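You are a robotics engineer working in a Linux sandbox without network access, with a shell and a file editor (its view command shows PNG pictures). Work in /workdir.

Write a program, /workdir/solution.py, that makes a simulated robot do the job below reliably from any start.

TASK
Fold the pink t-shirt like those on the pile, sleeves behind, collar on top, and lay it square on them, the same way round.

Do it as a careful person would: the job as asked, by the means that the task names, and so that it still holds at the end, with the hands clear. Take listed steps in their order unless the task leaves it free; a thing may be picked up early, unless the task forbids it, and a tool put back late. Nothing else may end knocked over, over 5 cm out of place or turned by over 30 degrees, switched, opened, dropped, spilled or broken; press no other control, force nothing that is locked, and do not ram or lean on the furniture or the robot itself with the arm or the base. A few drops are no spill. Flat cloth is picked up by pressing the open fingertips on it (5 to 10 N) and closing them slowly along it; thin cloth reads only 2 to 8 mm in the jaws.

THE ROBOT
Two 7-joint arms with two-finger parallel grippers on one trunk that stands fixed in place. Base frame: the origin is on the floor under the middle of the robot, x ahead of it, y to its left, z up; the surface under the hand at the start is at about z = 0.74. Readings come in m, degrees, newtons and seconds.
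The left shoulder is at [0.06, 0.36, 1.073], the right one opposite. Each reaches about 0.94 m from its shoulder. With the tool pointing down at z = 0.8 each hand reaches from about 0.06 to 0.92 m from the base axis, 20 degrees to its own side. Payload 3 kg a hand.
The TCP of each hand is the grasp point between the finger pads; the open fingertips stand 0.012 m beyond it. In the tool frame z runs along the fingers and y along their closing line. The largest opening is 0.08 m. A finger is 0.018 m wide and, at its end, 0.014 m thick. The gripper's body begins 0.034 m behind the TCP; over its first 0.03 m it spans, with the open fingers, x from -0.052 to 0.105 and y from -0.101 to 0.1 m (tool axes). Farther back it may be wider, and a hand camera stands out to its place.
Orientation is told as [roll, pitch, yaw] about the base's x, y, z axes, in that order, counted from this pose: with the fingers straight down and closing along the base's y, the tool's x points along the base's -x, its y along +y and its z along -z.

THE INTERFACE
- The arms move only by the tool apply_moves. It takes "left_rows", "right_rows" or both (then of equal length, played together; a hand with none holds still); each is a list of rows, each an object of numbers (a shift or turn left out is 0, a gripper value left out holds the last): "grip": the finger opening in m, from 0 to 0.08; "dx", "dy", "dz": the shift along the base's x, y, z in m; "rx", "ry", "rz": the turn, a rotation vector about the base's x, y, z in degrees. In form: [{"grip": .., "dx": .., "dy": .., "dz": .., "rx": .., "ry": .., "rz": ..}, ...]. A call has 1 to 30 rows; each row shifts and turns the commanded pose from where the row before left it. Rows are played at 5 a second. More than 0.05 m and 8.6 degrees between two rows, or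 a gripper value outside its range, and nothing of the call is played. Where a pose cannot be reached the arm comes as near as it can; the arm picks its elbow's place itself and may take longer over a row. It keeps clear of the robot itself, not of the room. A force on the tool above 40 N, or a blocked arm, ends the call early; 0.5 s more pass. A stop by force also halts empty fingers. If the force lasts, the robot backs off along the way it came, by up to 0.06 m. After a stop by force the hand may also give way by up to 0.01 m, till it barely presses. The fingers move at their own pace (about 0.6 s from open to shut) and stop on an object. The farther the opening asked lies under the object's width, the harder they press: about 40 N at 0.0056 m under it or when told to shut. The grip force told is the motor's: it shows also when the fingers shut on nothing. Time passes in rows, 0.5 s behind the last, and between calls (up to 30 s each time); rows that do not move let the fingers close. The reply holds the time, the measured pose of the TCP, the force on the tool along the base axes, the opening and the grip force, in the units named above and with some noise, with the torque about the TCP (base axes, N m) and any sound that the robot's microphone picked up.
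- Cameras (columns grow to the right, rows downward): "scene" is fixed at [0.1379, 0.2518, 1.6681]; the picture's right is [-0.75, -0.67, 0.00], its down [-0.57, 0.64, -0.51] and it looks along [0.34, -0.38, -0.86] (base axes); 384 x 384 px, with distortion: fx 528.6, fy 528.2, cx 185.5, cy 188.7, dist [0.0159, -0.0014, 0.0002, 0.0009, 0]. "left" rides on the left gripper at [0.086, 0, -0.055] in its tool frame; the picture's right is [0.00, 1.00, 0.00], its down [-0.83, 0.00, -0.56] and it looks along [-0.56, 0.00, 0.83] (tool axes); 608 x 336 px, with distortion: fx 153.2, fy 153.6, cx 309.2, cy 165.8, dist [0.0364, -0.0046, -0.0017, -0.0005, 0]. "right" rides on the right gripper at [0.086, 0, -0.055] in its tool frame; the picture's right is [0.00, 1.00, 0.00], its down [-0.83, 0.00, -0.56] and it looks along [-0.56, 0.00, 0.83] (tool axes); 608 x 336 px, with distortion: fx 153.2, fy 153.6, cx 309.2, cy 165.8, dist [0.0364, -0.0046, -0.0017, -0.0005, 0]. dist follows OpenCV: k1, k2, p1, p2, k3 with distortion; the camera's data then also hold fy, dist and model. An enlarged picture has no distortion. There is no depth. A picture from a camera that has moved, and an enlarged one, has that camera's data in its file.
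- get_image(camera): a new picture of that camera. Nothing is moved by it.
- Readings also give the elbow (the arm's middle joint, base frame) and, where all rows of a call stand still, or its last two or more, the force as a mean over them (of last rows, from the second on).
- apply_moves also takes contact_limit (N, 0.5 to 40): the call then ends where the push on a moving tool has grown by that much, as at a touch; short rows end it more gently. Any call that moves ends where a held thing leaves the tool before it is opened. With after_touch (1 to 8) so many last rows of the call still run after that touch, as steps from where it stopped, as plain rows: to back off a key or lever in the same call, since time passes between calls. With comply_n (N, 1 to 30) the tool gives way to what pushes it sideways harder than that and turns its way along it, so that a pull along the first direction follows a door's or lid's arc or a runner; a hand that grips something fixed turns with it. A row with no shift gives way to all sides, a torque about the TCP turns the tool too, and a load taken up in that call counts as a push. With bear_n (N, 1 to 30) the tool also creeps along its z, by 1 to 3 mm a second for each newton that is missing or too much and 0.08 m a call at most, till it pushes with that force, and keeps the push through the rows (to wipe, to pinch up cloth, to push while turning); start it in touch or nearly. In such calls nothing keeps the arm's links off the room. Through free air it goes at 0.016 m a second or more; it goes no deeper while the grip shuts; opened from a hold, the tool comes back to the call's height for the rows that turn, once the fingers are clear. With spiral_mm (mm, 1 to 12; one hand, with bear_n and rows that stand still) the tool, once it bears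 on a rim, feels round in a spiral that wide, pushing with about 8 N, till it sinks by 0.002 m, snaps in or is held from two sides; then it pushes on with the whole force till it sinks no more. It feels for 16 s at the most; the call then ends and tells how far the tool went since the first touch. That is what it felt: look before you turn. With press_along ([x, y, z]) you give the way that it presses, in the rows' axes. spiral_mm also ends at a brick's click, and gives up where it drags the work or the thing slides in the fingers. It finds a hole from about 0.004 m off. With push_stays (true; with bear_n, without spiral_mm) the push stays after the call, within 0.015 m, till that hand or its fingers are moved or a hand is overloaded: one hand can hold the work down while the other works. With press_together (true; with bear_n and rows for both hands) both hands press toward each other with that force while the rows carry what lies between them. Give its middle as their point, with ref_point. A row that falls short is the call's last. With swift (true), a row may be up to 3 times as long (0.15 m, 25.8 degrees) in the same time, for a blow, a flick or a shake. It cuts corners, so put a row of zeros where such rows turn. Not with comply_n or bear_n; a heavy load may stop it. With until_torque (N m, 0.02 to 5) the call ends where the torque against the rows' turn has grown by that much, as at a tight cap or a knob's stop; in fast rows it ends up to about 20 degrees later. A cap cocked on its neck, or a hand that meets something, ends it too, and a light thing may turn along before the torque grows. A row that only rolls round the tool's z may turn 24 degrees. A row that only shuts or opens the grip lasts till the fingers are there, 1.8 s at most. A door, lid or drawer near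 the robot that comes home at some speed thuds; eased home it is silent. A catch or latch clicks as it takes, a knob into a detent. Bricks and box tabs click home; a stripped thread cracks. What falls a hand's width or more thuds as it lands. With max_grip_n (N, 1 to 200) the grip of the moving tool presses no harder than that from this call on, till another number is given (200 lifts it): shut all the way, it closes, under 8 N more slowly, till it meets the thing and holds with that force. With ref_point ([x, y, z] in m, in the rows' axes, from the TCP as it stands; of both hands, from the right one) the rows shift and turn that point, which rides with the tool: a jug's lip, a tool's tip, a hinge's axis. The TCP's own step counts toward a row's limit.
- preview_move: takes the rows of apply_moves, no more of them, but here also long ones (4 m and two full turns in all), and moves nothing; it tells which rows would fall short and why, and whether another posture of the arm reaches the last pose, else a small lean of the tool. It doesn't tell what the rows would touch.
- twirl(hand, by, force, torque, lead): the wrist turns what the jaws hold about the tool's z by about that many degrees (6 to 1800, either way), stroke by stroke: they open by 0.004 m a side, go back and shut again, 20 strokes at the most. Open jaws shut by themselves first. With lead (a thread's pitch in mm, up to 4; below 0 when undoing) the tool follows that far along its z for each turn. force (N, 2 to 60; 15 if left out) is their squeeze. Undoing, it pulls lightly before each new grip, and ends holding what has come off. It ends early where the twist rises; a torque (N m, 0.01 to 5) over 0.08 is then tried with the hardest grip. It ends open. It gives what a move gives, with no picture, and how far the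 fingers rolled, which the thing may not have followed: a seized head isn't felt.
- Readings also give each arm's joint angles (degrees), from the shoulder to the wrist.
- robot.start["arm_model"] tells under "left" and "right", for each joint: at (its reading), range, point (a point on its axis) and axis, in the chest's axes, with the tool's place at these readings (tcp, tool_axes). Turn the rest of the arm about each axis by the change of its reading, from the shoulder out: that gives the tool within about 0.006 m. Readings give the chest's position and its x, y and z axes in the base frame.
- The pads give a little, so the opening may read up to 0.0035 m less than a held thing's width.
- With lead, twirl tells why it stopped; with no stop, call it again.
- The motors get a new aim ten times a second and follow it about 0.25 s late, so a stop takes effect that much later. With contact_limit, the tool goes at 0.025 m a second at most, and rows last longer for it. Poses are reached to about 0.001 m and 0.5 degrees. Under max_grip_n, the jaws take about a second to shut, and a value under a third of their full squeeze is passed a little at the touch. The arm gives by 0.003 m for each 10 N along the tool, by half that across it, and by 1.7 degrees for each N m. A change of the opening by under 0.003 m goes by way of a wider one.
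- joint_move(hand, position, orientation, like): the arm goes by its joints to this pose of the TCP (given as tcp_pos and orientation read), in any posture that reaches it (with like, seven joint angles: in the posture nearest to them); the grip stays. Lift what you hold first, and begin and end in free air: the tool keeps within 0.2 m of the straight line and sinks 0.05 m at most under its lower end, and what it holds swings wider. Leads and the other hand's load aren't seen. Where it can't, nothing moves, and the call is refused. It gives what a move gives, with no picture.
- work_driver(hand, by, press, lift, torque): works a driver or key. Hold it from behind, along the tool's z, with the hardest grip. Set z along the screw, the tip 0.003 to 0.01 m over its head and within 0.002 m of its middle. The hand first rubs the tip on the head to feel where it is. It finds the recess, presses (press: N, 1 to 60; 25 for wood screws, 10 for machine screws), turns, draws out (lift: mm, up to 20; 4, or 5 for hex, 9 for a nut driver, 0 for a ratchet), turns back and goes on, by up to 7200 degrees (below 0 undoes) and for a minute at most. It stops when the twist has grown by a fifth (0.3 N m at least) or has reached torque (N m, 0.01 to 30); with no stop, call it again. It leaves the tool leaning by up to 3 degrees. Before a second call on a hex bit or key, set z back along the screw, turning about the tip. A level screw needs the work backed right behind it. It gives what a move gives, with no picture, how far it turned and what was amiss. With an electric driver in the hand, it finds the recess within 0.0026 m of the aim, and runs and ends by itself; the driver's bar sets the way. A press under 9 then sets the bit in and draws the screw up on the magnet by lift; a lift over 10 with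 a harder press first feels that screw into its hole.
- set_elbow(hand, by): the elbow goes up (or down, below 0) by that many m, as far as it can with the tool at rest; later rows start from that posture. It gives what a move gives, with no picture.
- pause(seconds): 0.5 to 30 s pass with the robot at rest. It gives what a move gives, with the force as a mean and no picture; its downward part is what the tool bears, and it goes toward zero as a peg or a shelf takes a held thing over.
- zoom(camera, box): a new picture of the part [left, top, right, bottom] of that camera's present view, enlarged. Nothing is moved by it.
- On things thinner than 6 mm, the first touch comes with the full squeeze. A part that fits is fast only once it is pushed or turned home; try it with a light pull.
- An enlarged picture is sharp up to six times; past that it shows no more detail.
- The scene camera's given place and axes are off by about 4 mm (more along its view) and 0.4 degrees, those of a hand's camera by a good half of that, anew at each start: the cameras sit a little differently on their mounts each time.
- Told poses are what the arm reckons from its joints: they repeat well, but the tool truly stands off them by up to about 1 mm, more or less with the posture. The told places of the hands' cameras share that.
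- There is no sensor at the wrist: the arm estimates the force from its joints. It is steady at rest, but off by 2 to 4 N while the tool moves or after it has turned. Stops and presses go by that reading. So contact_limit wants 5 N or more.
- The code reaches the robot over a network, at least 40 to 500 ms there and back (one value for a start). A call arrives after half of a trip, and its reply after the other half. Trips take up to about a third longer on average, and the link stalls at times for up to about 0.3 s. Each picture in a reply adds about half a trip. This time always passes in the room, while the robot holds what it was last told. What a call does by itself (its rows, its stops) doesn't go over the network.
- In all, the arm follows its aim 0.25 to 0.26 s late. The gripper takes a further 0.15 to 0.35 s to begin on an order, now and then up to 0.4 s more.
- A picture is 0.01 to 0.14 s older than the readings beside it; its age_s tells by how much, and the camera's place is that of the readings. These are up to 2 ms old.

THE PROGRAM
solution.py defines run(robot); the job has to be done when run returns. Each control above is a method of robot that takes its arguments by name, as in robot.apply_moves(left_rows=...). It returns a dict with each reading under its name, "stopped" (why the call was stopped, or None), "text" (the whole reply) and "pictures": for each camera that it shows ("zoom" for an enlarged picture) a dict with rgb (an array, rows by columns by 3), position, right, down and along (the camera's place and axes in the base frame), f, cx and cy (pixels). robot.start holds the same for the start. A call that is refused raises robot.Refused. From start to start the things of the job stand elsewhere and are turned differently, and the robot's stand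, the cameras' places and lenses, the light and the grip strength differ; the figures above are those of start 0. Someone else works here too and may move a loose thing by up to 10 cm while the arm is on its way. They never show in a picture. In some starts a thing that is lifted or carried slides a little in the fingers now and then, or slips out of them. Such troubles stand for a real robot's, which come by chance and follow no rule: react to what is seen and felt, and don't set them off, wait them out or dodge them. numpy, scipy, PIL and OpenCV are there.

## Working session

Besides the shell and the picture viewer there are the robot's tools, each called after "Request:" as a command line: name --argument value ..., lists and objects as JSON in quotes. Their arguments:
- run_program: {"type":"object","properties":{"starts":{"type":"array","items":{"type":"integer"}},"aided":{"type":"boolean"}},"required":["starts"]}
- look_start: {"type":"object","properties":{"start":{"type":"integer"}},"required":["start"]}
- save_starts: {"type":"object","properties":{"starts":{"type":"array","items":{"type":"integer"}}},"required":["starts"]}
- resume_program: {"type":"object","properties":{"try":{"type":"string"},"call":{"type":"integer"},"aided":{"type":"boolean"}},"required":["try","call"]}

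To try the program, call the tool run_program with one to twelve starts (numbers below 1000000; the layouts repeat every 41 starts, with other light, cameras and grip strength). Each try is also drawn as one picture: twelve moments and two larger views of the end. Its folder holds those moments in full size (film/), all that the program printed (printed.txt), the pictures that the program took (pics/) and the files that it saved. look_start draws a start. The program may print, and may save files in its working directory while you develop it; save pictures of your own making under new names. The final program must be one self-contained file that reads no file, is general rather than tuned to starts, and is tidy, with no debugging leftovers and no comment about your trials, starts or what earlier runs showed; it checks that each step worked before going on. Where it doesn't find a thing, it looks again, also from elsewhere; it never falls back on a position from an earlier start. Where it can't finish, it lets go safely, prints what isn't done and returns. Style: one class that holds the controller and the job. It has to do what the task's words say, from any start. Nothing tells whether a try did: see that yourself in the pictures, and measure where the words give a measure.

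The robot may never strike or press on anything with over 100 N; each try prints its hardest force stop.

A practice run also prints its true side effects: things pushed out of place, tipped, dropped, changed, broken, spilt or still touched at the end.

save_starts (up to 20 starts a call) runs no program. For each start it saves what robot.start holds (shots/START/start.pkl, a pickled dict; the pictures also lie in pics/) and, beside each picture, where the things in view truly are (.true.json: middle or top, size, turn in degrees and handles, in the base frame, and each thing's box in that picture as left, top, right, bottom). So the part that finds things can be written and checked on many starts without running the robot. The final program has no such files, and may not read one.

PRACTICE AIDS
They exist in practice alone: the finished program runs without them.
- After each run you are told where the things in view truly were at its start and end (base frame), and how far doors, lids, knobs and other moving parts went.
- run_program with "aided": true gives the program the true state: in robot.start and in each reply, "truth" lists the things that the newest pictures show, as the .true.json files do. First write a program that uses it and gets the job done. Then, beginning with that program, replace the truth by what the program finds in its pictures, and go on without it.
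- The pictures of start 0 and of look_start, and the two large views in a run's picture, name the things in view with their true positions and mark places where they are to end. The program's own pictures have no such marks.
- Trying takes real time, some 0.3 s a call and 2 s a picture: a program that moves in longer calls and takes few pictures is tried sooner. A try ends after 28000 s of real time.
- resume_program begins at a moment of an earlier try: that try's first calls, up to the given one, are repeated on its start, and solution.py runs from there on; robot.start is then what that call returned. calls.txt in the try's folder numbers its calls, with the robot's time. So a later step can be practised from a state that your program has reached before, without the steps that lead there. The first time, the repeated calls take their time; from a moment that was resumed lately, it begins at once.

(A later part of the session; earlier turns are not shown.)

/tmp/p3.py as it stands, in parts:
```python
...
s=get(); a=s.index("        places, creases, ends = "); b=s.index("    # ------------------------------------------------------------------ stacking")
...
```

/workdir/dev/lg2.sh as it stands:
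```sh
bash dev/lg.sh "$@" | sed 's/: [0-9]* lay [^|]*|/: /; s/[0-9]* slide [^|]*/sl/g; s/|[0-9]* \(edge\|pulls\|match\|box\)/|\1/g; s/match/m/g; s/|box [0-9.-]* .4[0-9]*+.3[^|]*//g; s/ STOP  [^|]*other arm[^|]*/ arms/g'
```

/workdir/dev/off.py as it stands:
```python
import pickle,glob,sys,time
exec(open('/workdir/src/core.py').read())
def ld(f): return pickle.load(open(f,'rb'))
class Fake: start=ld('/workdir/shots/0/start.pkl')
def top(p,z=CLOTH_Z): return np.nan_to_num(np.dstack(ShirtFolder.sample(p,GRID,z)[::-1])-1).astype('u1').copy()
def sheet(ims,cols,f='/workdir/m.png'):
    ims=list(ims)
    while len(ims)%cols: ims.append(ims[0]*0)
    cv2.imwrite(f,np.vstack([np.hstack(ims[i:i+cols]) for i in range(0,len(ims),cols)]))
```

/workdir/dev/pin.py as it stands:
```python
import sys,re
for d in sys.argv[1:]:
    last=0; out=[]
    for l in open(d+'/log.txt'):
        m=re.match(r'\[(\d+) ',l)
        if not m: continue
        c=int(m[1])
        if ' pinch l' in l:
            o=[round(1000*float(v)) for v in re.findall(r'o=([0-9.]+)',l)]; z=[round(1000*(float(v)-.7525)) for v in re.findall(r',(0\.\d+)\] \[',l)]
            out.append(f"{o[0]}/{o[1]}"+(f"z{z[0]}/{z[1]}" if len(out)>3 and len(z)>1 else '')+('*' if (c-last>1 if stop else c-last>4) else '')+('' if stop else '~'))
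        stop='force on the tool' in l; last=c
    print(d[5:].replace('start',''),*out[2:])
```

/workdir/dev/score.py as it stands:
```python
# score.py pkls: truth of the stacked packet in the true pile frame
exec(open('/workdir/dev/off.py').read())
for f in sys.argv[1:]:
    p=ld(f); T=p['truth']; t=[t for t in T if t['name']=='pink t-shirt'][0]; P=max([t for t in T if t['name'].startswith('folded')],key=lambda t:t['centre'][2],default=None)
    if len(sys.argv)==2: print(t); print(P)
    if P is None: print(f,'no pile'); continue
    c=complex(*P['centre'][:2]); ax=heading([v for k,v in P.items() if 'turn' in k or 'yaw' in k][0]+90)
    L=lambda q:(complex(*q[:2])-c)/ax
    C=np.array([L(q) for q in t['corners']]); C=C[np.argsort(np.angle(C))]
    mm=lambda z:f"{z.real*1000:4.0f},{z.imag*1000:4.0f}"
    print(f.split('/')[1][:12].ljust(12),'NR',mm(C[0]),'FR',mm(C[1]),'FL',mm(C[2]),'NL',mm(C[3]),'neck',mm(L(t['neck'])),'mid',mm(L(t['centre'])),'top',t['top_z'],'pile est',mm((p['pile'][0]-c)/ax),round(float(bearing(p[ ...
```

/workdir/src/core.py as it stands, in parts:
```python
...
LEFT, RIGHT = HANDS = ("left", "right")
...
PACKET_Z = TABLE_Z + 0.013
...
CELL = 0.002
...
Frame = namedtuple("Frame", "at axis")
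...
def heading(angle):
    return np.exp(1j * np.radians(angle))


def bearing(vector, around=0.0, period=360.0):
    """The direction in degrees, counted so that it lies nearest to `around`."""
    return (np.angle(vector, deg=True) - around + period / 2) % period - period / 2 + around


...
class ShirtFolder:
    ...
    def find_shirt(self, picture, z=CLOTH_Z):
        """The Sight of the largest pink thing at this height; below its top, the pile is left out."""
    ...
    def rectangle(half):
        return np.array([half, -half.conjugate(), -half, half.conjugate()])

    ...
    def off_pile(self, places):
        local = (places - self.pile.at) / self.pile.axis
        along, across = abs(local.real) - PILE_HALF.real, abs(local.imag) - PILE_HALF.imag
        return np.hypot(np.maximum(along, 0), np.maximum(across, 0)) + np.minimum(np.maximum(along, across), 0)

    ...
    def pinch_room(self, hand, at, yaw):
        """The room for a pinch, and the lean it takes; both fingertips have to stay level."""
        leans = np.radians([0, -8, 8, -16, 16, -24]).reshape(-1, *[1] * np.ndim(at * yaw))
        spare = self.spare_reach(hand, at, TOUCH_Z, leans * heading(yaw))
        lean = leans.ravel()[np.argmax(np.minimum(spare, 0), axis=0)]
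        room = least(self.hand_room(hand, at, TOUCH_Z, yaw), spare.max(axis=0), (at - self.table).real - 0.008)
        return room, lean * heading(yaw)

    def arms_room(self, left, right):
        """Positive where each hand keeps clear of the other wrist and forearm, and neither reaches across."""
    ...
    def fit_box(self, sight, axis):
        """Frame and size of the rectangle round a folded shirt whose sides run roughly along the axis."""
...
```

Request:
run_program --starts '[168,172,170,138,171,173,137,135,164,166,140,142]' --aided true

```text
start 168: the program ran to its end; ended at 247 s after 100 calls; force stops 0; side effects: none; picture: runs/031_start168/film.png
truly, at the start (base frame, m): pink t-shirt middle [0.683, 0.035, 0.765], its own corners (two of the hem, then the upper outer ends) [[0.598, 0.023, 0.742], [0.686, 0.002, 0.754], [0.647, 0.13, 0.741], [0.678, -0.04, 0.741]], the middle of its top edge [0.737, 0.131, 0.743], 19% lying open; folded pink t-shirt middle [0.621, -0.265, 0.792], turned -68.0 degrees; folded pink t-shirt middle [0.628, -0.271, 0.771], turned -67.0 degrees; folded pink t-shirt middle [0.631, -0.262, 0.75], turned -70.0 degrees
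truly, at the end (base frame, m): pink t-shirt middle [0.618, -0.27, 0.815], its own corners (two of the hem, then the upper outer ends) [[0.698, -0.179, 0.81], [0.723, -0.279, 0.811], [0.674, -0.232, 0.808], [0.661, -0.273, 0.811]], the middle of its top edge [0.727, -0.206, 0.803], 29% lying open; folded pink t-shirt middle [0.621, -0.265, 0.792], turned -68.0 degrees; folded pink t-shirt middle [0.628, -0.271, 0.771], turned -67.0 degrees; folded pink t-shirt middle [0.631, -0.262, 0.75], turned -70.0 degrees

start 172: the program ran to its end; ended at 461 s after 205 calls; force stops 0; side effects: none; picture: runs/031_start172/film.png
truly, at the start (base frame, m): pink t-shirt middle [0.621, -0.025, 0.765], its own corners (two of the hem, then the upper outer ends) [[0.535, -0.027, 0.742], [0.619, -0.058, 0.754], [0.597, 0.074, 0.741], [0.606, -0.099, 0.741]], the middle of its top edge [0.686, 0.063, 0.743], 19% lying open; folded pink t-shirt middle [0.72, -0.419, 0.792], turned -66.0 degrees; folded pink t-shirt middle [0.726, -0.424, 0.771], turned -65.0 degrees; folded pink t-shirt middle [0.729, -0.416, 0.75], turned -67.0 degrees
truly, at the end (base frame, m): pink t-shirt middle [0.714, -0.419, 0.815], its own corners (two of the hem, then the upper outer ends) [[0.795, -0.331, 0.804], [0.795, -0.411, 0.815], [0.772, -0.476, 0.811], [0.767, -0.406, 0.811]], the middle of its top edge [0.825, -0.363, 0.803], 30% lying open; folded pink t-shirt middle [0.72, -0.419, 0.792], turned -66.0 degrees; folded pink t-shirt middle [0.726, -0.424, 0.771], turned -65.0 degrees; folded pink t-shirt middle [0.729, -0.416, 0.75], turned -67.0 degrees

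start 170: the program ran to its end; ended at 267 s after 103 calls; force stops 0; side effects: none; picture: runs/031_start170/film.png
truly, at the start (base frame, m): pink t-shirt middle [0.636, -0.014, 0.765], its own corners (two of the hem, then the upper outer ends) [[0.55, -0.018, 0.742], [0.635, -0.047, 0.754], [0.61, 0.084, 0.741], [0.623, -0.088, 0.741]], the middle of its top edge [0.699, 0.075, 0.743], 19% lying open; folded pink t-shirt middle [0.704, -0.287, 0.792], turned -62.0 degrees; folded pink t-shirt middle [0.709, -0.292, 0.771], turned -61.0 degrees; folded pink t-shirt middle [0.712, -0.284, 0.75], turned -64.0 degrees
truly, at the end (base frame, m): pink t-shirt middle [0.693, -0.286, 0.816], its own corners (two of the hem, then the upper outer ends) [[0.756, -0.196, 0.819], [0.806, -0.289, 0.811], [0.724, -0.244, 0.833], [0.68, -0.252, 0.807]], the middle of its top edge [0.795, -0.215, 0.803], 28% lying open; folded pink t-shirt middle [0.704, -0.287, 0.792], turned -62.0 degrees; folded pink t-shirt middle [0.709, -0.292, 0.771], turned -61.0 degrees; folded pink t-shirt middle [0.712, -0.284, 0.75], turned -64.0 degrees

start 138: the program ran to its end; ended at 298 s after 125 calls; force stops 0; side effects: none; picture: runs/031_start138/film.png
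truly, at the start (base frame, m): pink t-shirt middle [0.551, 0.096, 0.765], its own corners (two of the hem, then the upper outer ends) [[0.465, 0.098, 0.742], [0.547, 0.063, 0.754], [0.532, 0.196, 0.741], [0.532, 0.023, 0.741]], the middle of its top edge [0.62, 0.181, 0.743], 19% lying open; folded pink t-shirt middle [0.589, -0.203, 0.792], turned -96.0 degrees; folded pink t-shirt middle [0.591, -0.213, 0.771], turned -95.0 degrees; folded pink t-shirt middle [0.597, -0.21, 0.75], turned -97.0 degrees
truly, at the end (base frame, m): pink t-shirt middle [0.584, -0.201, 0.816], its own corners (two of the hem, then the upper outer ends) [[0.67, -0.194, 0.823], [0.641, -0.237, 0.814], [0.629, -0.186, 0.829], [0.62, -0.14, 0.811]], the middle of its top edge [0.709, -0.219, 0.803], 28% lying open; folded pink t-shirt middle [0.589, -0.203, 0.792], turned -96.0 degrees; folded pink t-shirt middle [0.59, -0.213, 0.771], turned -95.0 degrees; folded pink t-shirt middle [0.597, -0.21, 0.75], turned -97.0 degrees

start 171: the program ran to its end; ended at 277 s after 103 calls; force stops 0; side effects: none; picture: runs/031_start171/film.png
truly, at the start (base frame, m): pink t-shirt middle [0.408, 0.096, 0.765], its own corners (two of the hem, then the upper outer ends) [[0.324, 0.077, 0.742], [0.413, 0.063, 0.754], [0.364, 0.188, 0.741], [0.408, 0.021, 0.741]], the middle of its top edge [0.453, 0.196, 0.743], 19% lying open; folded pink t-shirt middle [0.41, -0.244, 0.792], turned -104.0 degrees; folded pink t-shirt middle [0.41, -0.259, 0.771], turned -103.0 degrees; folded pink t-shirt middle [0.417, -0.252, 0.75], turned -105.0 degrees
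truly, at the end (base frame, m): pink t-shirt middle [0.392, -0.246, 0.815], its own corners (two of the hem, then the upper outer ends) [[0.499, -0.187, 0.804], [0.45, -0.324, 0.81], [0.456, -0.258, 0.807], [0.419, -0.257, 0.812]], the middle of its top edge [0.505, -0.286, 0.804], 31% lying open; folded pink t-shirt middle [0.408, -0.244, 0.792], turned -104.0 degrees; folded pink t-shirt middle [0.409, -0.259, 0.771], turned -103.0 degrees; folded pink t-shirt middle [0.415, -0.252, 0.75], turned -106.0 degrees

start 173: the program ran to its end; ended at 594 s after 266 calls; force stops 0; side effects: none; picture: runs/031_start173/film.png
truly, at the start (base frame, m): pink t-shirt middle [0.559, 0.174, 0.765], its own corners (two of the hem, then the upper outer ends) [[0.475, 0.159, 0.742], [0.563, 0.141, 0.754], [0.521, 0.268, 0.741], [0.556, 0.099, 0.741]], the middle of its top edge [0.611, 0.271, 0.743], 19% lying open; folded pink t-shirt middle [0.558, -0.197, 0.792], turned -77.0 degrees; folded pink t-shirt middle [0.564, -0.197, 0.771], turned -76.0 degrees; folded pink t-shirt middle [0.569, -0.19, 0.75], turned -79.0 degrees
truly, at the end (base frame, m): pink t-shirt middle [0.758, 0.276, 0.748], its own corners (two of the hem, then the upper outer ends) [[0.781, -0.023, 0.742], [0.609, 0.125, 0.742], [0.684, 0.503, 0.741], [0.637, 0.227, 0.748]], the middle of its top edge [0.767, 0.47, 0.746], 48% lying open; folded pink t-shirt middle [0.558, -0.197, 0.792], turned -77.0 degrees; folded pink t-shirt middle [0.564, -0.197, 0.771], turned -76.0 degrees; folded pink t-shirt middle [0.569, -0.19, 0.75], turned -79.0 degrees
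The shirt is not folded and stacked: the shirt lies where the hands cannot slide it

start 137: the program ran to its end; ended at 193 s after 84 calls; force stops 0; side effects: none; picture: runs/031_start137/film.png
truly, at the start (base frame, m): pink t-shirt middle [0.48, 0.045, 0.765], its own corners (two of the hem, then the upper outer ends) [[0.395, 0.033, 0.742], [0.482, 0.012, 0.754], [0.446, 0.141, 0.741], [0.474, -0.03, 0.741]], the middle of its top edge [0.535, 0.14, 0.743], 19% lying open; folded pink t-shirt middle [0.49, -0.347, 0.792], turned -80.0 degrees; folded pink t-shirt middle [0.496, -0.348, 0.771], turned -79.0 degrees; folded pink t-shirt middle [0.501, -0.341, 0.75], turned -81.0 degrees
truly, at the end (base frame, m): pink t-shirt middle [0.494, -0.35, 0.814], its own corners (two of the hem, then the upper outer ends) [[0.598, -0.279, 0.808], [0.603, -0.407, 0.81], [0.551, -0.323, 0.813], [0.524, -0.335, 0.807]], the middle of its top edge [0.61, -0.306, 0.806], 30% lying open; folded pink t-shirt middle [0.49, -0.347, 0.792], turned -80.0 degrees; folded pink t-shirt middle [0.496, -0.348, 0.771], turned -79.0 degrees; folded pink t-shirt middle [0.501, -0.341, 0.75], turned -81.0 degrees

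start 135: the program ran to its end; ended at 207 s after 85 calls; force stops 0; side effects: none; picture: runs/031_start135/film.png
truly, at the start (base frame, m): pink t-shirt middle [0.523, -0.015, 0.765], its own corners (two of the hem, then the upper outer ends) [[0.437, -0.019, 0.742], [0.522, -0.048, 0.754], [0.496, 0.084, 0.741], [0.51, -0.088, 0.741]], the middle of its top edge [0.585, 0.076, 0.743], 19% lying open; folded pink t-shirt middle [0.536, -0.408, 0.792], turned -93.0 degrees; folded pink t-shirt middle [0.538, -0.415, 0.771], turned -92.0 degrees; folded pink t-shirt middle [0.544, -0.412, 0.75], turned -94.0 degrees
truly, at the end (base frame, m): pink t-shirt middle [0.536, -0.411, 0.813], its own corners (two of the hem, then the upper outer ends) [[0.66, -0.35, 0.811], [0.63, -0.491, 0.812], [0.596, -0.407, 0.807], [0.53, -0.347, 0.81]], the middle of its top edge [0.655, -0.409, 0.809], 30% lying open; folded pink t-shirt middle [0.536, -0.408, 0.792], turned -93.0 degrees; folded pink t-shirt middle [0.538, -0.415, 0.771], turned -92.0 degrees; folded pink t-shirt middle [0.544, -0.412, 0.75], turned -94.0 degrees

start 164: the program ran to its end; ended at 276 s after 100 calls; force stops 0; side effects: none; picture: runs/031_start164/film.png
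truly, at the start (base frame, m): pink t-shirt middle [0.51, 0.083, 0.765], its own corners (two of the hem, then the upper outer ends) [[0.428, 0.056, 0.742], [0.518, 0.051, 0.754], [0.459, 0.171, 0.741], [0.517, 0.008, 0.741]], the middle of its top edge [0.547, 0.186, 0.743], 19% lying open; folded pink t-shirt middle [0.464, -0.249, 0.792], turned -76.0 degrees; folded pink t-shirt middle [0.47, -0.249, 0.771], turned -75.0 degrees; folded pink t-shirt middle [0.475, -0.242, 0.75], turned -78.0 degrees
truly, at the end (base frame, m): pink t-shirt middle [0.466, -0.259, 0.813], its own corners (two of the hem, then the upper outer ends) [[0.555, -0.133, 0.8], [0.585, -0.307, 0.812], [0.545, -0.261, 0.808], [0.461, -0.216, 0.808]], the middle of its top edge [0.574, -0.219, 0.81], 30% lying open; folded pink t-shirt middle [0.464, -0.249, 0.792], turned -76.0 degrees; folded pink t-shirt middle [0.47, -0.249, 0.771], turned -75.0 degrees; folded pink t-shirt middle [0.475, -0.242, 0.75], turned -78.0 degrees
The shirt is on the pile, but does not lie square on it.

start 166: the program ran to its end; ended at 202 s after 84 calls; force stops 0; side effects: none; picture: runs/031_start166/film.png
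truly, at the start (base frame, m): pink t-shirt middle [0.449, -0.088, 0.765], its own corners (two of the hem, then the upper outer ends) [[0.365, -0.072, 0.742], [0.441, -0.12, 0.754], [0.446, 0.014, 0.741], [0.42, -0.157, 0.741]], the middle of its top edge [0.531, -0.015, 0.743], 19% lying open; folded pink t-shirt middle [0.475, -0.436, 0.792], turned -83.0 degrees; folded pink t-shirt middle [0.481, -0.437, 0.771], turned -82.0 degrees; folded pink t-shirt middle [0.486, -0.431, 0.75], turned -85.0 degrees
truly, at the end (base frame, m): pink t-shirt middle [0.469, -0.439, 0.814], its own corners (two of the hem, then the upper outer ends) [[0.579, -0.35, 0.808], [0.577, -0.485, 0.812], [0.521, -0.405, 0.818], [0.47, -0.413, 0.811]], the middle of its top edge [0.588, -0.421, 0.805], 29% lying open; folded pink t-shirt middle [0.474, -0.436, 0.792], turned -83.0 degrees; folded pink t-shirt middle [0.481, -0.437, 0.771], turned -82.0 degrees; folded pink t-shirt middle [0.486, -0.431, 0.75], turned -85.0 degrees

start 140: the program ran to its end; ended at 215 s after 92 calls; force stops 0; side effects: none; picture: runs/031_start140/film.png
truly, at the start (base frame, m): pink t-shirt middle [0.6, 0.016, 0.765], its own corners (two of the hem, then the upper outer ends) [[0.521, 0.05, 0.742], [0.585, -0.013, 0.754], [0.619, 0.116, 0.741], [0.557, -0.045, 0.741]], the middle of its top edge [0.696, 0.07, 0.743], 19% lying open; folded pink t-shirt middle [0.656, -0.257, 0.792], turned -81.0 degrees; folded pink t-shirt middle [0.662, -0.258, 0.771], turned -80.0 degrees; folded pink t-shirt middle [0.667, -0.251, 0.75], turned -83.0 degrees
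truly, at the end (base frame, m): pink t-shirt middle [0.656, -0.257, 0.814], its own corners (two of the hem, then the upper outer ends) [[0.763, -0.221, 0.812], [0.774, -0.311, 0.811], [0.685, -0.225, 0.824], [0.629, -0.174, 0.814]], the middle of its top edge [0.777, -0.234, 0.81], 27% lying open; folded pink t-shirt middle [0.656, -0.257, 0.792], turned -81.0 degrees; folded pink t-shirt middle [0.662, -0.258, 0.771], turned -80.0 degrees; folded pink t-shirt middle [0.667, -0.251, 0.75], turned -83.0 degrees

start 142: the program ran to its end; ended at 209 s after 84 calls; force stops 0; side effects: none; picture: runs/031_start142/film.png
truly, at the start (base frame, m): pink t-shirt middle [0.445, 0.037, 0.765], its own corners (two of the hem, then the upper outer ends) [[0.359, 0.034, 0.742], [0.443, 0.004, 0.754], [0.421, 0.136, 0.741], [0.431, -0.037, 0.741]], the middle of its top edge [0.509, 0.125, 0.743], 19% lying open; folded pink t-shirt middle [0.407, -0.331, 0.792], turned -93.0 degrees; folded pink t-shirt middle [0.409, -0.339, 0.771], turned -92.0 degrees; folded pink t-shirt middle [0.415, -0.336, 0.75], turned -95.0 degrees
truly, at the end (base frame, m): pink t-shirt middle [0.396, -0.332, 0.814], its own corners (two of the hem, then the upper outer ends) [[0.524, -0.3, 0.815], [0.478, -0.388, 0.819], [0.433, -0.31, 0.822], [0.452, -0.308, 0.807]], the middle of its top edge [0.514, -0.354, 0.81], 28% lying open; folded pink t-shirt middle [0.407, -0.331, 0.792], turned -93.0 degrees; folded pink t-shirt middle [0.409, -0.339, 0.771], turned -92.0 degrees; folded pink t-shirt middle [0.415, -0.336, 0.75], turned -95.0 degrees
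```

```bash
cd /workdir; python dev/score.py runs/031*/*check_stack*pkl; python dev/e21.py runs/031_* | head -14; python dev/pin.py runs/031_* | cut -c1-170; bash dev/lg2.sh 031 172 173 164 171 138; python dev/up.py 5 0.32 0.32 0.001 $(for f in runs/031*/*check_stack*pkl; do echo $f@0.815; done)
```

```text
031_start135 NR -112,-103 FR  110,-124 FL  119, 113 NL -105, 102 neck  119,   5 mid    0,  -3 top 0.833 pile est    4,  -1 -0.0
031_start137 NR -101,-113 FR  125, -97 FL  113, 103 NL -110,  97 neck  125,  20 mid    3,  -4 top 0.833 pile est    5,  -4 0.0
031_start138 NR -113, -96 FR  118, -92 FL  112, 104 NL -108, 104 neck  121,  -3 mid   -5,   1 top 0.837 pile est   -1,   2 0.0
031_start140 NR -110, -98 FR  110,-104 FL  113,  93 NL -106,  95 neck  123,   4 mid    0,   0 top 0.838 pile est   -2,  -1 0.0
031_start142 NR -133, -94 FR   87,-117 FL  118,  98 NL -113, 106 neck  108, -17 mid  -11,  -2 top 0.837 pile est    3,  -1 -1.0
031_start164 NR -106,-101 FR   97,-135 FL  111,  99 NL -116,  96 neck  114,   2 mid   -0, -10 top 0.836 pile est    2,  -1 0.0
031_start166 NR -118, -91 FR  108,-116 FL   99, 119 NL -116,  98 neck  115,   1 mid   -5,  -2 top 0.832 pile est    0,  -1 0.0
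031_start168 NR -114,-104 FR  113,-100 FL  106, 103 NL -107, 100 neck  120,  15 mid   -5,  -4 top 0.837 pile est    2,  -2 1.0
031_start170 NR -114, -98 FR  105, -94 FL  104, 106 NL -113, 112 neck  114,  21 mid   -9,   6 top 0.842 pile est   -0,   3 0.0
031_start171 NR -134, -99 FR   97,-117 FL   81, 110 NL -121, 104 neck  104, -17 mid  -15,  -6 top 0.839 pile est    2,  -3 -1.0
031_start172 NR -119,-101 FR  120, -89 FL   92, 132 NL -126,  90 neck  113,  27 mid  -14,  10 top 0.841 pile est   -2,   0 1.0
031_start172 NR -111,-110 FR  118, -89 FL   95, 122 NL -115,  94 neck  119,   8 mid   -5,   2 top 0.84 pile est   -2,   0 1.0
031_135     19    18    19     1    -2     3    -5   -14 165 0.01
031_137     11    13    -4     0   -14     1   -16   -39 164 0.01
031_138      6     8    10     1    -9    -1    -8   -10 163 0.06
031_140      3     6     3    -2     0   -11    11   -15 179 0.09
031_142     13    17    13     3    -3     4    -8    -9 164 0.01
031_164     11     3     5     4    -8   -15     8   -14 180 0.02
031_166     14    18    12     3   -12    -8    -4   -13 168 0.01
031_168     12    12    20     3    -7     3    -9   -30 165 0.13
031_170      9    10     2    -3    -3     3    -5   -39 161 0.12
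031_171      1    14   -20    -1   -24     0   -25    -2 166 0.05
031_172     13    14    14     1    -6    -3    -3    -1 161 0.13
031_173      9    10     6     1    -9     1   -11   nan 165 0.04
tipd rd hd sag neck hem rel fin
[ 0.0101  0.012   0.0065  0.0009 -0.008  -0.0022 -0.0058 -0.0169] [0.005  0.0047 0.0111 0.0021 0.0067 0.0062 0.0093 0.0127]
031_135 3/3 3/3 3/3z5/3~ 5/5z4/4 8/7z8/8
031_137 3/3 3/3~ 3/3z3/4 4/5z4/4 6/6z8/8
031_138 3/3~ 3/3 3/4z2/2 3/3z2/2~ 3/3z2/2 2/3z2/3~ 4/4z4/4 6/7z7/9
031_140 3/3 3/2 4/4z2/3~ 4/5z4/4 6/7z9/10
031_142 3/3 3/3 3/3z2/4 4/5z5/4 9/7z10/8
031_164 3/3 3/4 4/3z2/1 2/8z4/5 7/6z9/8
031_166 3/3 3/3 3/3z4/3~ 4/4z4/4 6/7z10/8
031_168 3/3 3/3 3/2z3/3~ 4/8z5/4~ 6/8z10/8
031_170 3/3 3/3~ 3/3z2/2 3/4z3/2 4/4z5/4 8/8z9/9
031_171 3/4~ 4/3~ 4/4z2/2~ 3/3z1/3 4/8z4/4 7/8z9/9
031_172 3/4 3/4 4/3z2/3~ 8/8z5/4 6/7z8/9 80/12 4/80 5/80 4/5z227/9 3/3z2/2 3/3z2/2~ 4/4z3/2~ 8/4z4/4 6/7z7/8
031_173 3/4 3/4 3/3z3/2 8/5z5/4 6/80 6/5z227/3*~ 4/80 4/4z227/3*~ 3/4z4/3~ 4/3z4/5~ 3/4z3/4 3/3z3/3 5/9z5/4 3/80 3/4z226/2*~
== 172: 54 lay .46+.11j 90 1 .45|m .94 1, -1 .007 72.0|pulls [.035 .01 ]|m .943 -1, .006 70.5|edge .001 .093|sl|m .936 -1, .006 85.5|edge .001 .097|box 86.957 .479+.202j .932|122 skew .105|sl|box 161.429 .487+.2j .927|141 skew .139|160 SETBACK the fingers hold no cloth|box -22.85 .258+.209j .876 .017+.002j|205 stack .02 .013j 6.295 [.008 .011 .021 .   ]|212 SETBACK the shirt did not lie square on the pile|241 SETBACK the trailing shirt is not to be seen|286 lay .86+.07j 90 -1 .47|m .881 -1, .009 -96.0|311 lay .46+.03j 90 1 .47|m .945 1, -1 .006 -75.0|pulls [.012 .01 ]|m .924 1, .006 -75.0|edge .003 .1|sl|m .933 1, .006 -90.0|edge .003 .102|box -88.823 .476+.207j .953|385 skew .019|sl|box -154.964 .48+.205j .956|403 skew .038|box 25.444 .245+.221j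 .9 .011+.003j|461 stack .017 .004+.007j 3.213 [ .006 -.003  .018  .001]|
== 173: 68 lay .41+.31j 85 1 .43|m .94 1, -1 .006 69.0|pulls [.023 .013]|m .945 -1, .006 67.5|edge .002 .096|sl|m .95 -1, .005 69.0|edge .002 .096|box 68.659 .476+.196j .957|140 skew .069|sl|box 165.234 .481+.195j .96|162 skew .06|box -16.031 .251+.205j .902 .016+.002j|189 SETBACK the shirt lies where the hands cannotsl|box -15.97 .251+.205j .902 .016+.002j|195 SETBACK the shirt lies where the hands cannotsl|box -16.015 .251+.205j .903 .016+.002j|202 SETBACK the shirt lies where the hands cannotsl|245 lay .86+.21j 85 -1 .47|257 SETBACK the shirt lies where the hands cannotsl|263 SETBACK the shirt lies where the hands cannotsl|270 SETBACK the shirt lies where the hands cannotsl|311 lay .83+.21j 85 -1 .47|340 lay .41+.31j 85 1 .43|m .952 1, -1 .005 -78.0 True|sl|m .935 1, -1 .009 -127.5 True|392 lay .47+.35j 50 1 .47|m .931 1, -1 .004 -117.0|pulls [.01  .021]|m .936 1, .008 -118.5|edge .001 .085|sl|m .933 1, .008 -117.0|edge .001 .084|box -116.785 .483+.195j .954|475 skew -.036|sl|box -168.817 .483+.194j .958|495 skew -.059|sl|box 16.184 .248+.202j .933 .01+.012j|527 SETBACK the shirt lies where the hands cannotsl|box 16.125 .248+.202j .932 .01+.012j|534 SETBACK the shirt lies where the hands cannotsl|box 16.026 .248+.202j .93 .01+.012j|541 SETBACK the shirt lies where the hands cannotsl|585 lay .9+.21j 90 -1 .47|
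== 164: 72 lay .39+.27j 80 1 .43|m .928 1, -1 .008 61.5|pulls [.037 .01 ]|m .908 -1, .007 55.5|edge .003 .102|sl|m .91 -1, .008 63.0|edge .003 .105|box 67.562 .486+.197j .93|161 skew .084|sl|box 179.633 .488+.196j .934|188 skew .085|box 4.859 .246+.202j .922 .011-.007j|sl|box 5.117 .247+.204j .929 .011-.006j|275 stack .022 -.005+.001j .42 [ .003 -.001  .008  .022]|
== 171: sl|81 lay .36+.31j 70 1 .45|m .924 1, -1 .008 51.0|97 faults [.046+.006j .015+.017j]|113 lay .36+.31j 70 1 .45|m .941 1, -1 .009 55.5|pulls [.018 .01 ]|m .931 -1, .008 52.5|edge .003 .095|box 54.099 .482+.207j .918|182 skew -.076|sl|box 166.038 .478+.21j .917|206 skew -.087|box -11.589 .258+.214j .854 .029-.002j|276 stack .015 .002-.007j -1.252 [-.008  .015  .008  .015]|
== 138: 59 lay .44+.27j 90 1 .39|m .945 1, -1 .011 76.5|85 lay .44+.27j 90 1 .39|m .943 1, -1 .01 75.0|115 lay .44+.27j 90 1 .39|m .946 1, -1 .01 75.0|141 lay .44+.27j 90 1 .39|m .945 1, -1 .009 73.5|pulls [.037 .027]|m .944 -1, .008 73.5|edge .002 .096|sl|m .942 -1, .007 72.0|edge .003 .093|box 73.196 .479+.199j .948|214 skew .065|sl|box 162.52 .487+.198j .951|235 skew .066|box -15.547 .247+.204j .9 .024+0j|298 stack .004 .008+.003j -1.043 [ .005  .004 -.003  .004]|
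```

View /workdir/m.png

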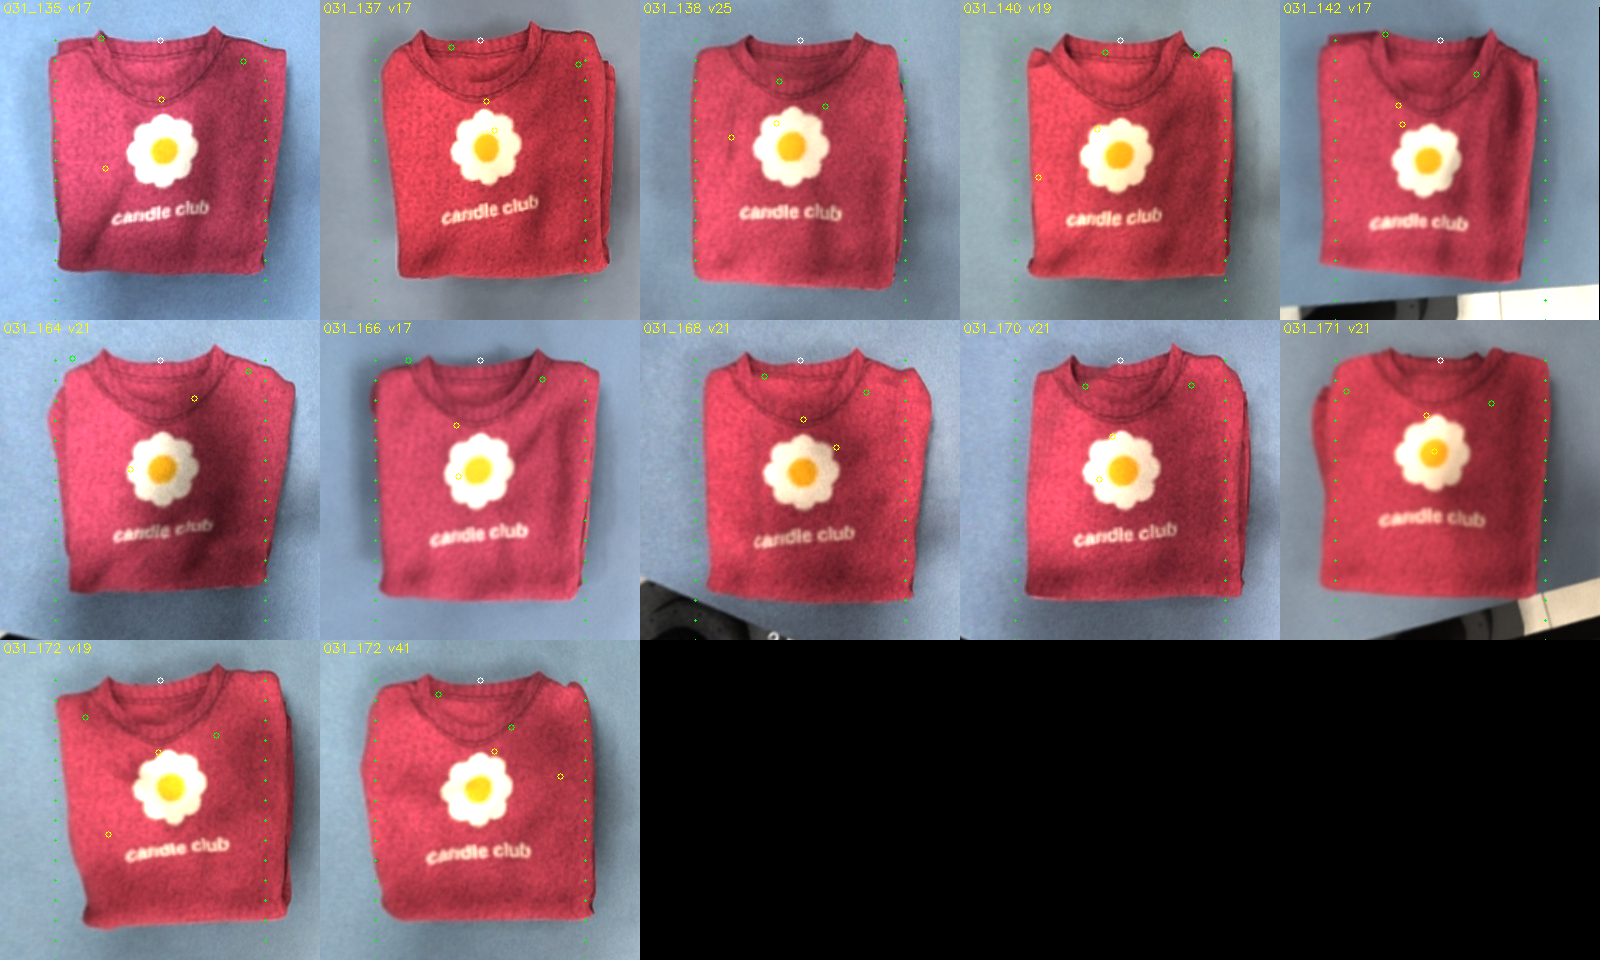

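```bash
cd /workdir && ls runs/031_start173/*.pkl | xargs -n1 basename | tr '\n' ' '; grep -n "need\|slide\|box" runs/031_start173/log.txt | cut -c1-170 | head -24; grep -B3 -A3 "hold no" runs/031_start172/log.txt | cut -c1-330; cat dev/big.py dev/off.py
```

```text
v01_survey_l.pkl v02_survey_r.pkl v03_draw_out_r.pkl v04_survey_l.pkl v05_survey_r.pkl v06_survey_l.pkl v07_survey_r.pkl v08_survey_l.pkl v09_survey_r.pkl v10_survey_l.pkl v11_survey_r.pkl v12_survey_l.pkl v13_survey_r.pkl v14_survey_l.pkl v15_survey_r.pkl v16_survey_l.pkl v17_survey_r.pkl v18_survey_l.pkl v19_survey_r.pkl v20_survey_l.pkl v21_survey_r.pkl v22_survey_l.pkl v23_survey_r.pkl v24_draw_out_r.pkl v25_survey_l.pkl v26_survey_r.pkl v27_survey_l.pkl v28_survey_r.pkl v29_survey_l.pkl v30_survey_r.pkl v31_survey_l.pkl v32_survey_r.pkl v33_draw_out_r.pkl v34_survey_l.pkl v35_survey_r.pkl v36_survey_l.pkl v37_survey_r.pkl v38_survey_l.pkl v39_survey_r.pkl v40_survey_l.pkl v41_survey_r.pkl v42_survey_l.pkl v43_survey_r.pkl v44_survey_l.pkl v45_survey_r.pkl v46_survey_l.pkl v47_survey_r.pkl v48_survey_l.pkl v49_survey_r.pkl v50_survey_l.pkl v51_survey_r.pkl v52_survey_l.pkl v53_survey_r.pkl v54_survey_l.pkl v55_survey_r.pkl v56_survey_l.pkl v57_survey_r.pkl v58_draw_out_r.pkl 26:[43 t=103 w=655] box (0.635+0.255j) 66.151 (0.472+0.353j) 0.793 None
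29:[43 t=103 w=655] need -0.124
30:[43 t=103 w=656] slide (-0.05+0.04j) 0.0 0.025 0.01 span 0.329 goal 0.06j 0.0 0.025
34:[51 t=120 w=709] box (0.58+0.294j) 63.767 (0.471+0.354j) 0.793 None
42:[60 t=140 w=795] box (0.526+0.317j) 68.659 (0.476+0.196j) 0.957 None
44:[60 t=140 w=795] need -0.233
45:[60 t=140 w=796] slide (0.088-0.2j) 97.5 0.006 0.01 span 0.315 goal (0.088-0.2j) 97.5 0.006
49:[68 t=162 w=902] box (0.609+0.116j) 165.234 (0.481+0.195j) 0.96 None
56:[78 t=189 w=1102] box (0.725+0.09j) -16.031 (0.251+0.205j) 0.902 (0.016+0.002j)
57:[78 t=189 w=1102] need -0.03
58:[78 t=189 w=1103] SETBACK the shirt lies where the hands cannot slide it
61:[84 t=195 w=1108] box (0.725+0.091j) -15.97 (0.251+0.205j) 0.902 (0.016+0.002j)
62:[84 t=195 w=1108] need -0.03
63:[84 t=195 w=1108] SETBACK the shirt lies where the hands cannot slide it
66:[90 t=202 w=1118] box (0.726+0.091j) -16.015 (0.251+0.205j) 0.903 (0.016+0.002j)
67:[90 t=202 w=1118] need -0.029
68:[90 t=202 w=1118] SETBACK the shirt lies where the hands cannot slide it
81:[115 t=257 w=1479] need -0.018
82:[115 t=257 w=1479] SETBACK the shirt lies where the hands cannot slide it
85:[121 t=263 w=1484] need -0.019
86:[121 t=263 w=1484] SETBACK the shirt lies where the hands cannot slide it
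89:[127 t=270 w=1490] need -0.019
90:[127 t=270 w=1490] SETBACK the shirt lies where the hands cannot slide it
109:[165 t=358 w=1806] need -0.21
[70 t=146 w=856] STOP stopped in row 1 (left hand): the force on the tool changed by as much as was asked; the commanded pose now li []
[71 t=153 w=914] pinch l:[0.5298,0.1628,0.7572] [0,-4,-109] q[28,-4,19,19] F[0,2,6] o=0.0085 r:[0.4662,0.0245,0.7566] [-1,-4,71] q[21,19,-29,20] F[3,1,6] o=0.0085
[71 t=153 w=914]   OC [[0.925,0.006,0.76],[0.872,-0.065,0.749],[0.576,0.124,0.747],[0.558,0.019,0.764]] N [0.483, 0.105, 0.743] C [[0.458,0.015,0.759],[0.875,-0.12,0.752],[0.921,0.034,0.742],[0.5,0.165,0.742]] top 0.783 open 0.48
[73 t=160 w=993] SETBACK the fingers hold no cloth
[79 t=167 w=1030] survey v16 area 0.047 table (0.43-0.66j) pile (0.718-0.42j) 25.0
[79 t=167 w=1030]   OC [[0.818,0.051,0.742],[0.759,-0.026,0.749],[0.755,0.056,0.776],[0.704,0.096,0.758]] N [0.832, -0.009, 0.742] C [[0.571,-0.033,0.752],[0.802,-0.1,0.746],[0.845,0.067,0.751],[0.646,0.163,0.756]] top 0.789 open 0.27
[79 t=167 w=1030] box (0.716+0.021j) -22.85 (0.258+0.209j) 0.876 (0.017+0.002j)
# big.py cols size res files[@z]...
exec(open('/workdir/dev/off.py').read())
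import re
ims=[]; size=float(sys.argv[2]); res=float(sys.argv[3])
for f in sorted(sys.argv[4:],key=lambda f:[int(x) for x in re.findall(r'\d+',f)]):
    z=CLOTH_Z
    if '@' in f: f,z=f.split('@'); z=float(z)
    p=ld(f); t=[t for t in p['truth'] or [] if t['name']=='pink t-shirt']
    if z>0.79: c=p['pile'][0]
    elif t: c=complex(*t[0]['centre'][:2])
    else:
        s=ShirtFolder(Fake); s.table=p['table']; s.pile=Frame(*p['pile']); si=s.find_shirt(p); c=si.points.mean() if si else .55+.1j
    a=np.arange(size/2,-size/2,-res); Z=c+a[:,None]+1j*a
    im=np.nan_to_num(np.dstack(ShirtFolder.sample(p,Z,z)[::-1])-1); im=np.clip(im*190/np.percentile(im[...,2],80),0,255).astype('u1').copy()
    px=lambda q:(round((size/2-(q-c).imag)/res),round((size/2-(q-c).real)/res))
    for k,q in enumerate(t[0]['own_corners']+[t[0]['neck']] if t else []): cv2.circle(im,px(complex(*q[:2])),3,[(0,255,0),(0,255,0),(0,255,255),(0,255,255),(255,255,255)][k],1)
    if z>0.79: cv2.polylines(im,[np.array([px(q) for q in c+p['pile'][1]*ShirtFolder.rectangle(PILE_HALF)])],True,(0,255,0))
    cv2.line(im,(5,20),(5+round(.1/res),20),(0,255,255))
    cv2.putText(im,f.split('/')[-2].replace('start','')+' '+f.split('/')[-1][:-4]+f" c{p.get('call')}",(3,12),0,.42,(0,255,255)); ims.append(im)
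sheet(ims,int(sys.argv[1]))
import pickle,glob,sys,time
exec(open('/workdir/src/core.py').read())
def ld(f): return pickle.load(open(f,'rb'))
class Fake: start=ld('/workdir/shots/0/start.pkl')
def top(p,z=CLOTH_Z): return np.nan_to_num(np.dstack(ShirtFolder.sample(p,GRID,z)[::-1])-1).astype('u1').copy()
def sheet(ims,cols,f='/workdir/m.png'):
    ims=list(ims)
    while len(ims)%cols: ims.append(ims[0]*0)
    cv2.imwrite(f,np.vstack([np.hstack(ims[i:i+cols]) for i in range(0,len(ims),cols)]))
```

```bash
cd /workdir && d=runs/031_start173; python dev/big.py 4 0.8 0.002 $d/v{16,25,50}*l.pkl runs/031_start172/v22*pkl; cat > dev/e22.py <<'EOF'
exec(open('/workdir/dev/off.py').read())
p=ld('runs/031_start173/v16_survey_l.pkl'); s=ShirtFolder(Fake); s.table=p['table']; s.pile=Frame(*p['pile']); si=s.find_shirt(p,PACKET_Z)
packet,size=s.fit_box(si,heading(-16)); half=size.imag/2-.022
c=packet.at+(0.014-size.real/2+np.array([1j*half,-1j*half]))*packet.axis
a=bearing(c[0]-c[1],90); print(c,s.pinch_room(LEFT,c[0],a-180),s.pinch_room(RIGHT,c[1],a),s.arms_room(*c), s.off_pile(c[1]))
pr=packet.at+s.rectangle(size/2-.04-.03j)*packet.axis
for l in pr:
  for r in pr:
    if l!=r and l.imag>r.imag:
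        a=bearing(l-r,90); print(np.round([l,r],2),s.pinch_room(LEFT,l,a-180)[0].round(3),s.pinch_room(RIGHT,r,a)[0].round(3),s.arms_room(l,r).round(3))
EOF
python dev/e22.py; grep "box\|need\|slide" $d/log.txt | tail -13 | cut -c1-150
```

```text
[0.6404053+0.19854957j 0.5958815+0.04365331j] (np.float64(0.1781860100283451), np.complex128(-0j)) (np.float64(-0.029517828048140973), np.complex128(0j)) 0.026168303499003842 0.12123162864978716
[0.83+0.14j 0.62+0.04j] 0.034 -0.022 -0.042
[0.83+0.14j 0.79-0.j  ] -0.015 0.005 0.002
[0.66+0.18j 0.83+0.14j] 0.197 -0.085 -0.064
[0.66+0.18j 0.62+0.04j] 0.153 -0.046 0.01
[0.66+0.18j 0.79-0.j  ] 0.186 -0.022 0.042
[0.62+0.04j 0.79-0.j  ] -0.024 0.022 -0.064
[213 t=475 w=2175] slide (0.025-0.12j) -52.5 -0.022 0.01 span 0.329 goal (0.025-0.12j) -82.5 0.009
[221 t=495 w=2242] box (0.628+0.118j) -168.817 (0.483+0.194j) 0.958 None
[221 t=495 w=2242] need -0.024
[221 t=495 w=2243] slide 0j 0.0 -0.024 0.01 span 0.329 goal 0j -30.0 0.007
[232 t=527 w=2414] box (0.658+0.127j) 16.184 (0.248+0.202j) 0.933 (0.01+0.012j)
[232 t=527 w=2414] need -0.057
[232 t=527 w=2414] SETBACK the shirt lies where the hands cannot slide it
[238 t=534 w=2419] box (0.657+0.127j) 16.125 (0.248+0.202j) 0.932 (0.01+0.012j)
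[238 t=534 w=2419] need -0.057
[238 t=534 w=2420] SETBACK the shirt lies where the hands cannot slide it
[244 t=541 w=2425] box (0.658+0.127j) 16.026 (0.248+0.202j) 0.93 (0.01+0.012j)
[244 t=541 w=2425] need -0.056
[244 t=541 w=2425] SETBACK the shirt lies where the hands cannot slide it
```

View /workdir/m.png

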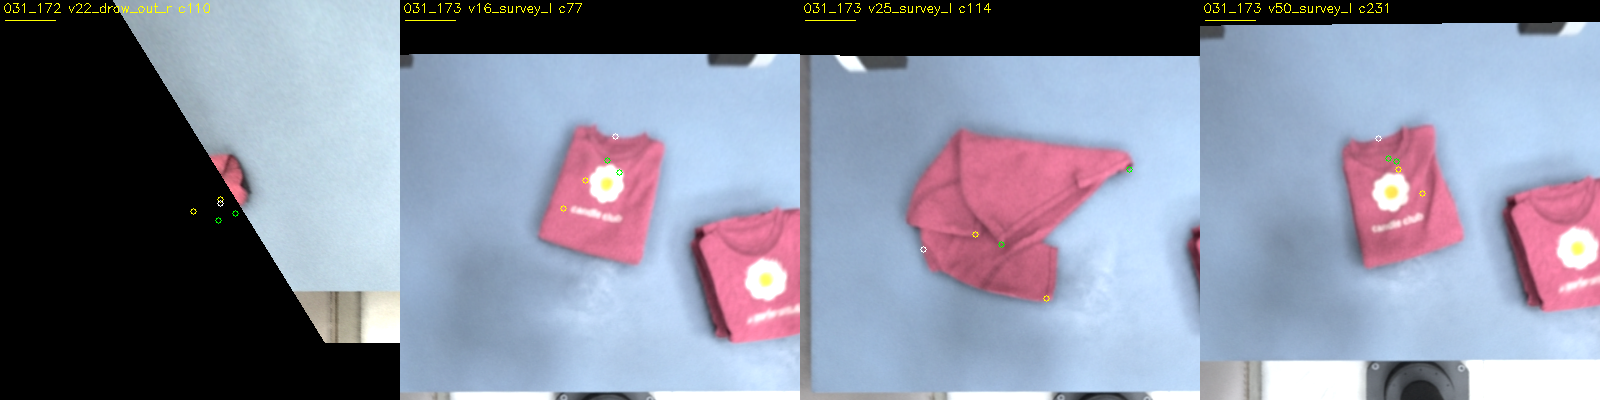

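```bash
cd /workdir && cat > dev/last.py <<'EOF'
# last.py kind runs... : path of the last strip / packet / half survey before the first stack
exec(open('/workdir/dev/off.py').read())
kind=sys.argv[1]; out=[]
for d in sys.argv[2:]:
    got={}
    for f in sorted(glob.glob(d+'/*survey_l.pkl')):
        p=ld(f)
        if p['pile'] is None: continue
        s=ShirtFolder(Fake); s.table=p['table']; s.pile=Frame(*p['pile']); si=s.find_shirt(p)
        if si is None: continue
        t=[t for t in p['truth'] if t['name']=='pink t-shirt'][0]; area=len(si.points)*CELL**2
        n=complex(*t['neck'][:2]); c=complex(*t['centre'][:2])
        if area>0.155: got['flat']=f
        elif 0.12<area<0.145: got['half']=f
        elif 0.08<area<0.102 and abs(n-c)>.17: got['strip']=f
        elif 'strip' in got and area<0.06: got['packet']=f+'@0.753'; break
    if kind in got: print(got[kind])
EOF
R="runs/031_start135 runs/031_start164 runs/031_start166 runs/031_start171 runs/031_start138 runs/031_start140"; python dev/up.py 6 0.3 0.56 0.00115 $(python dev/last.py strip $R); cp m.png m1.png;  python dev/up.py 6 0.3 0.32 0.00115 $(python dev/last.py packet $R); python -c "
import cv2,numpy as np
cv2.imwrite('m.png',np.vstack([cv2.imread('m1.png'),cv2.imread('m.png')]))"
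```

```text
(no output)
```

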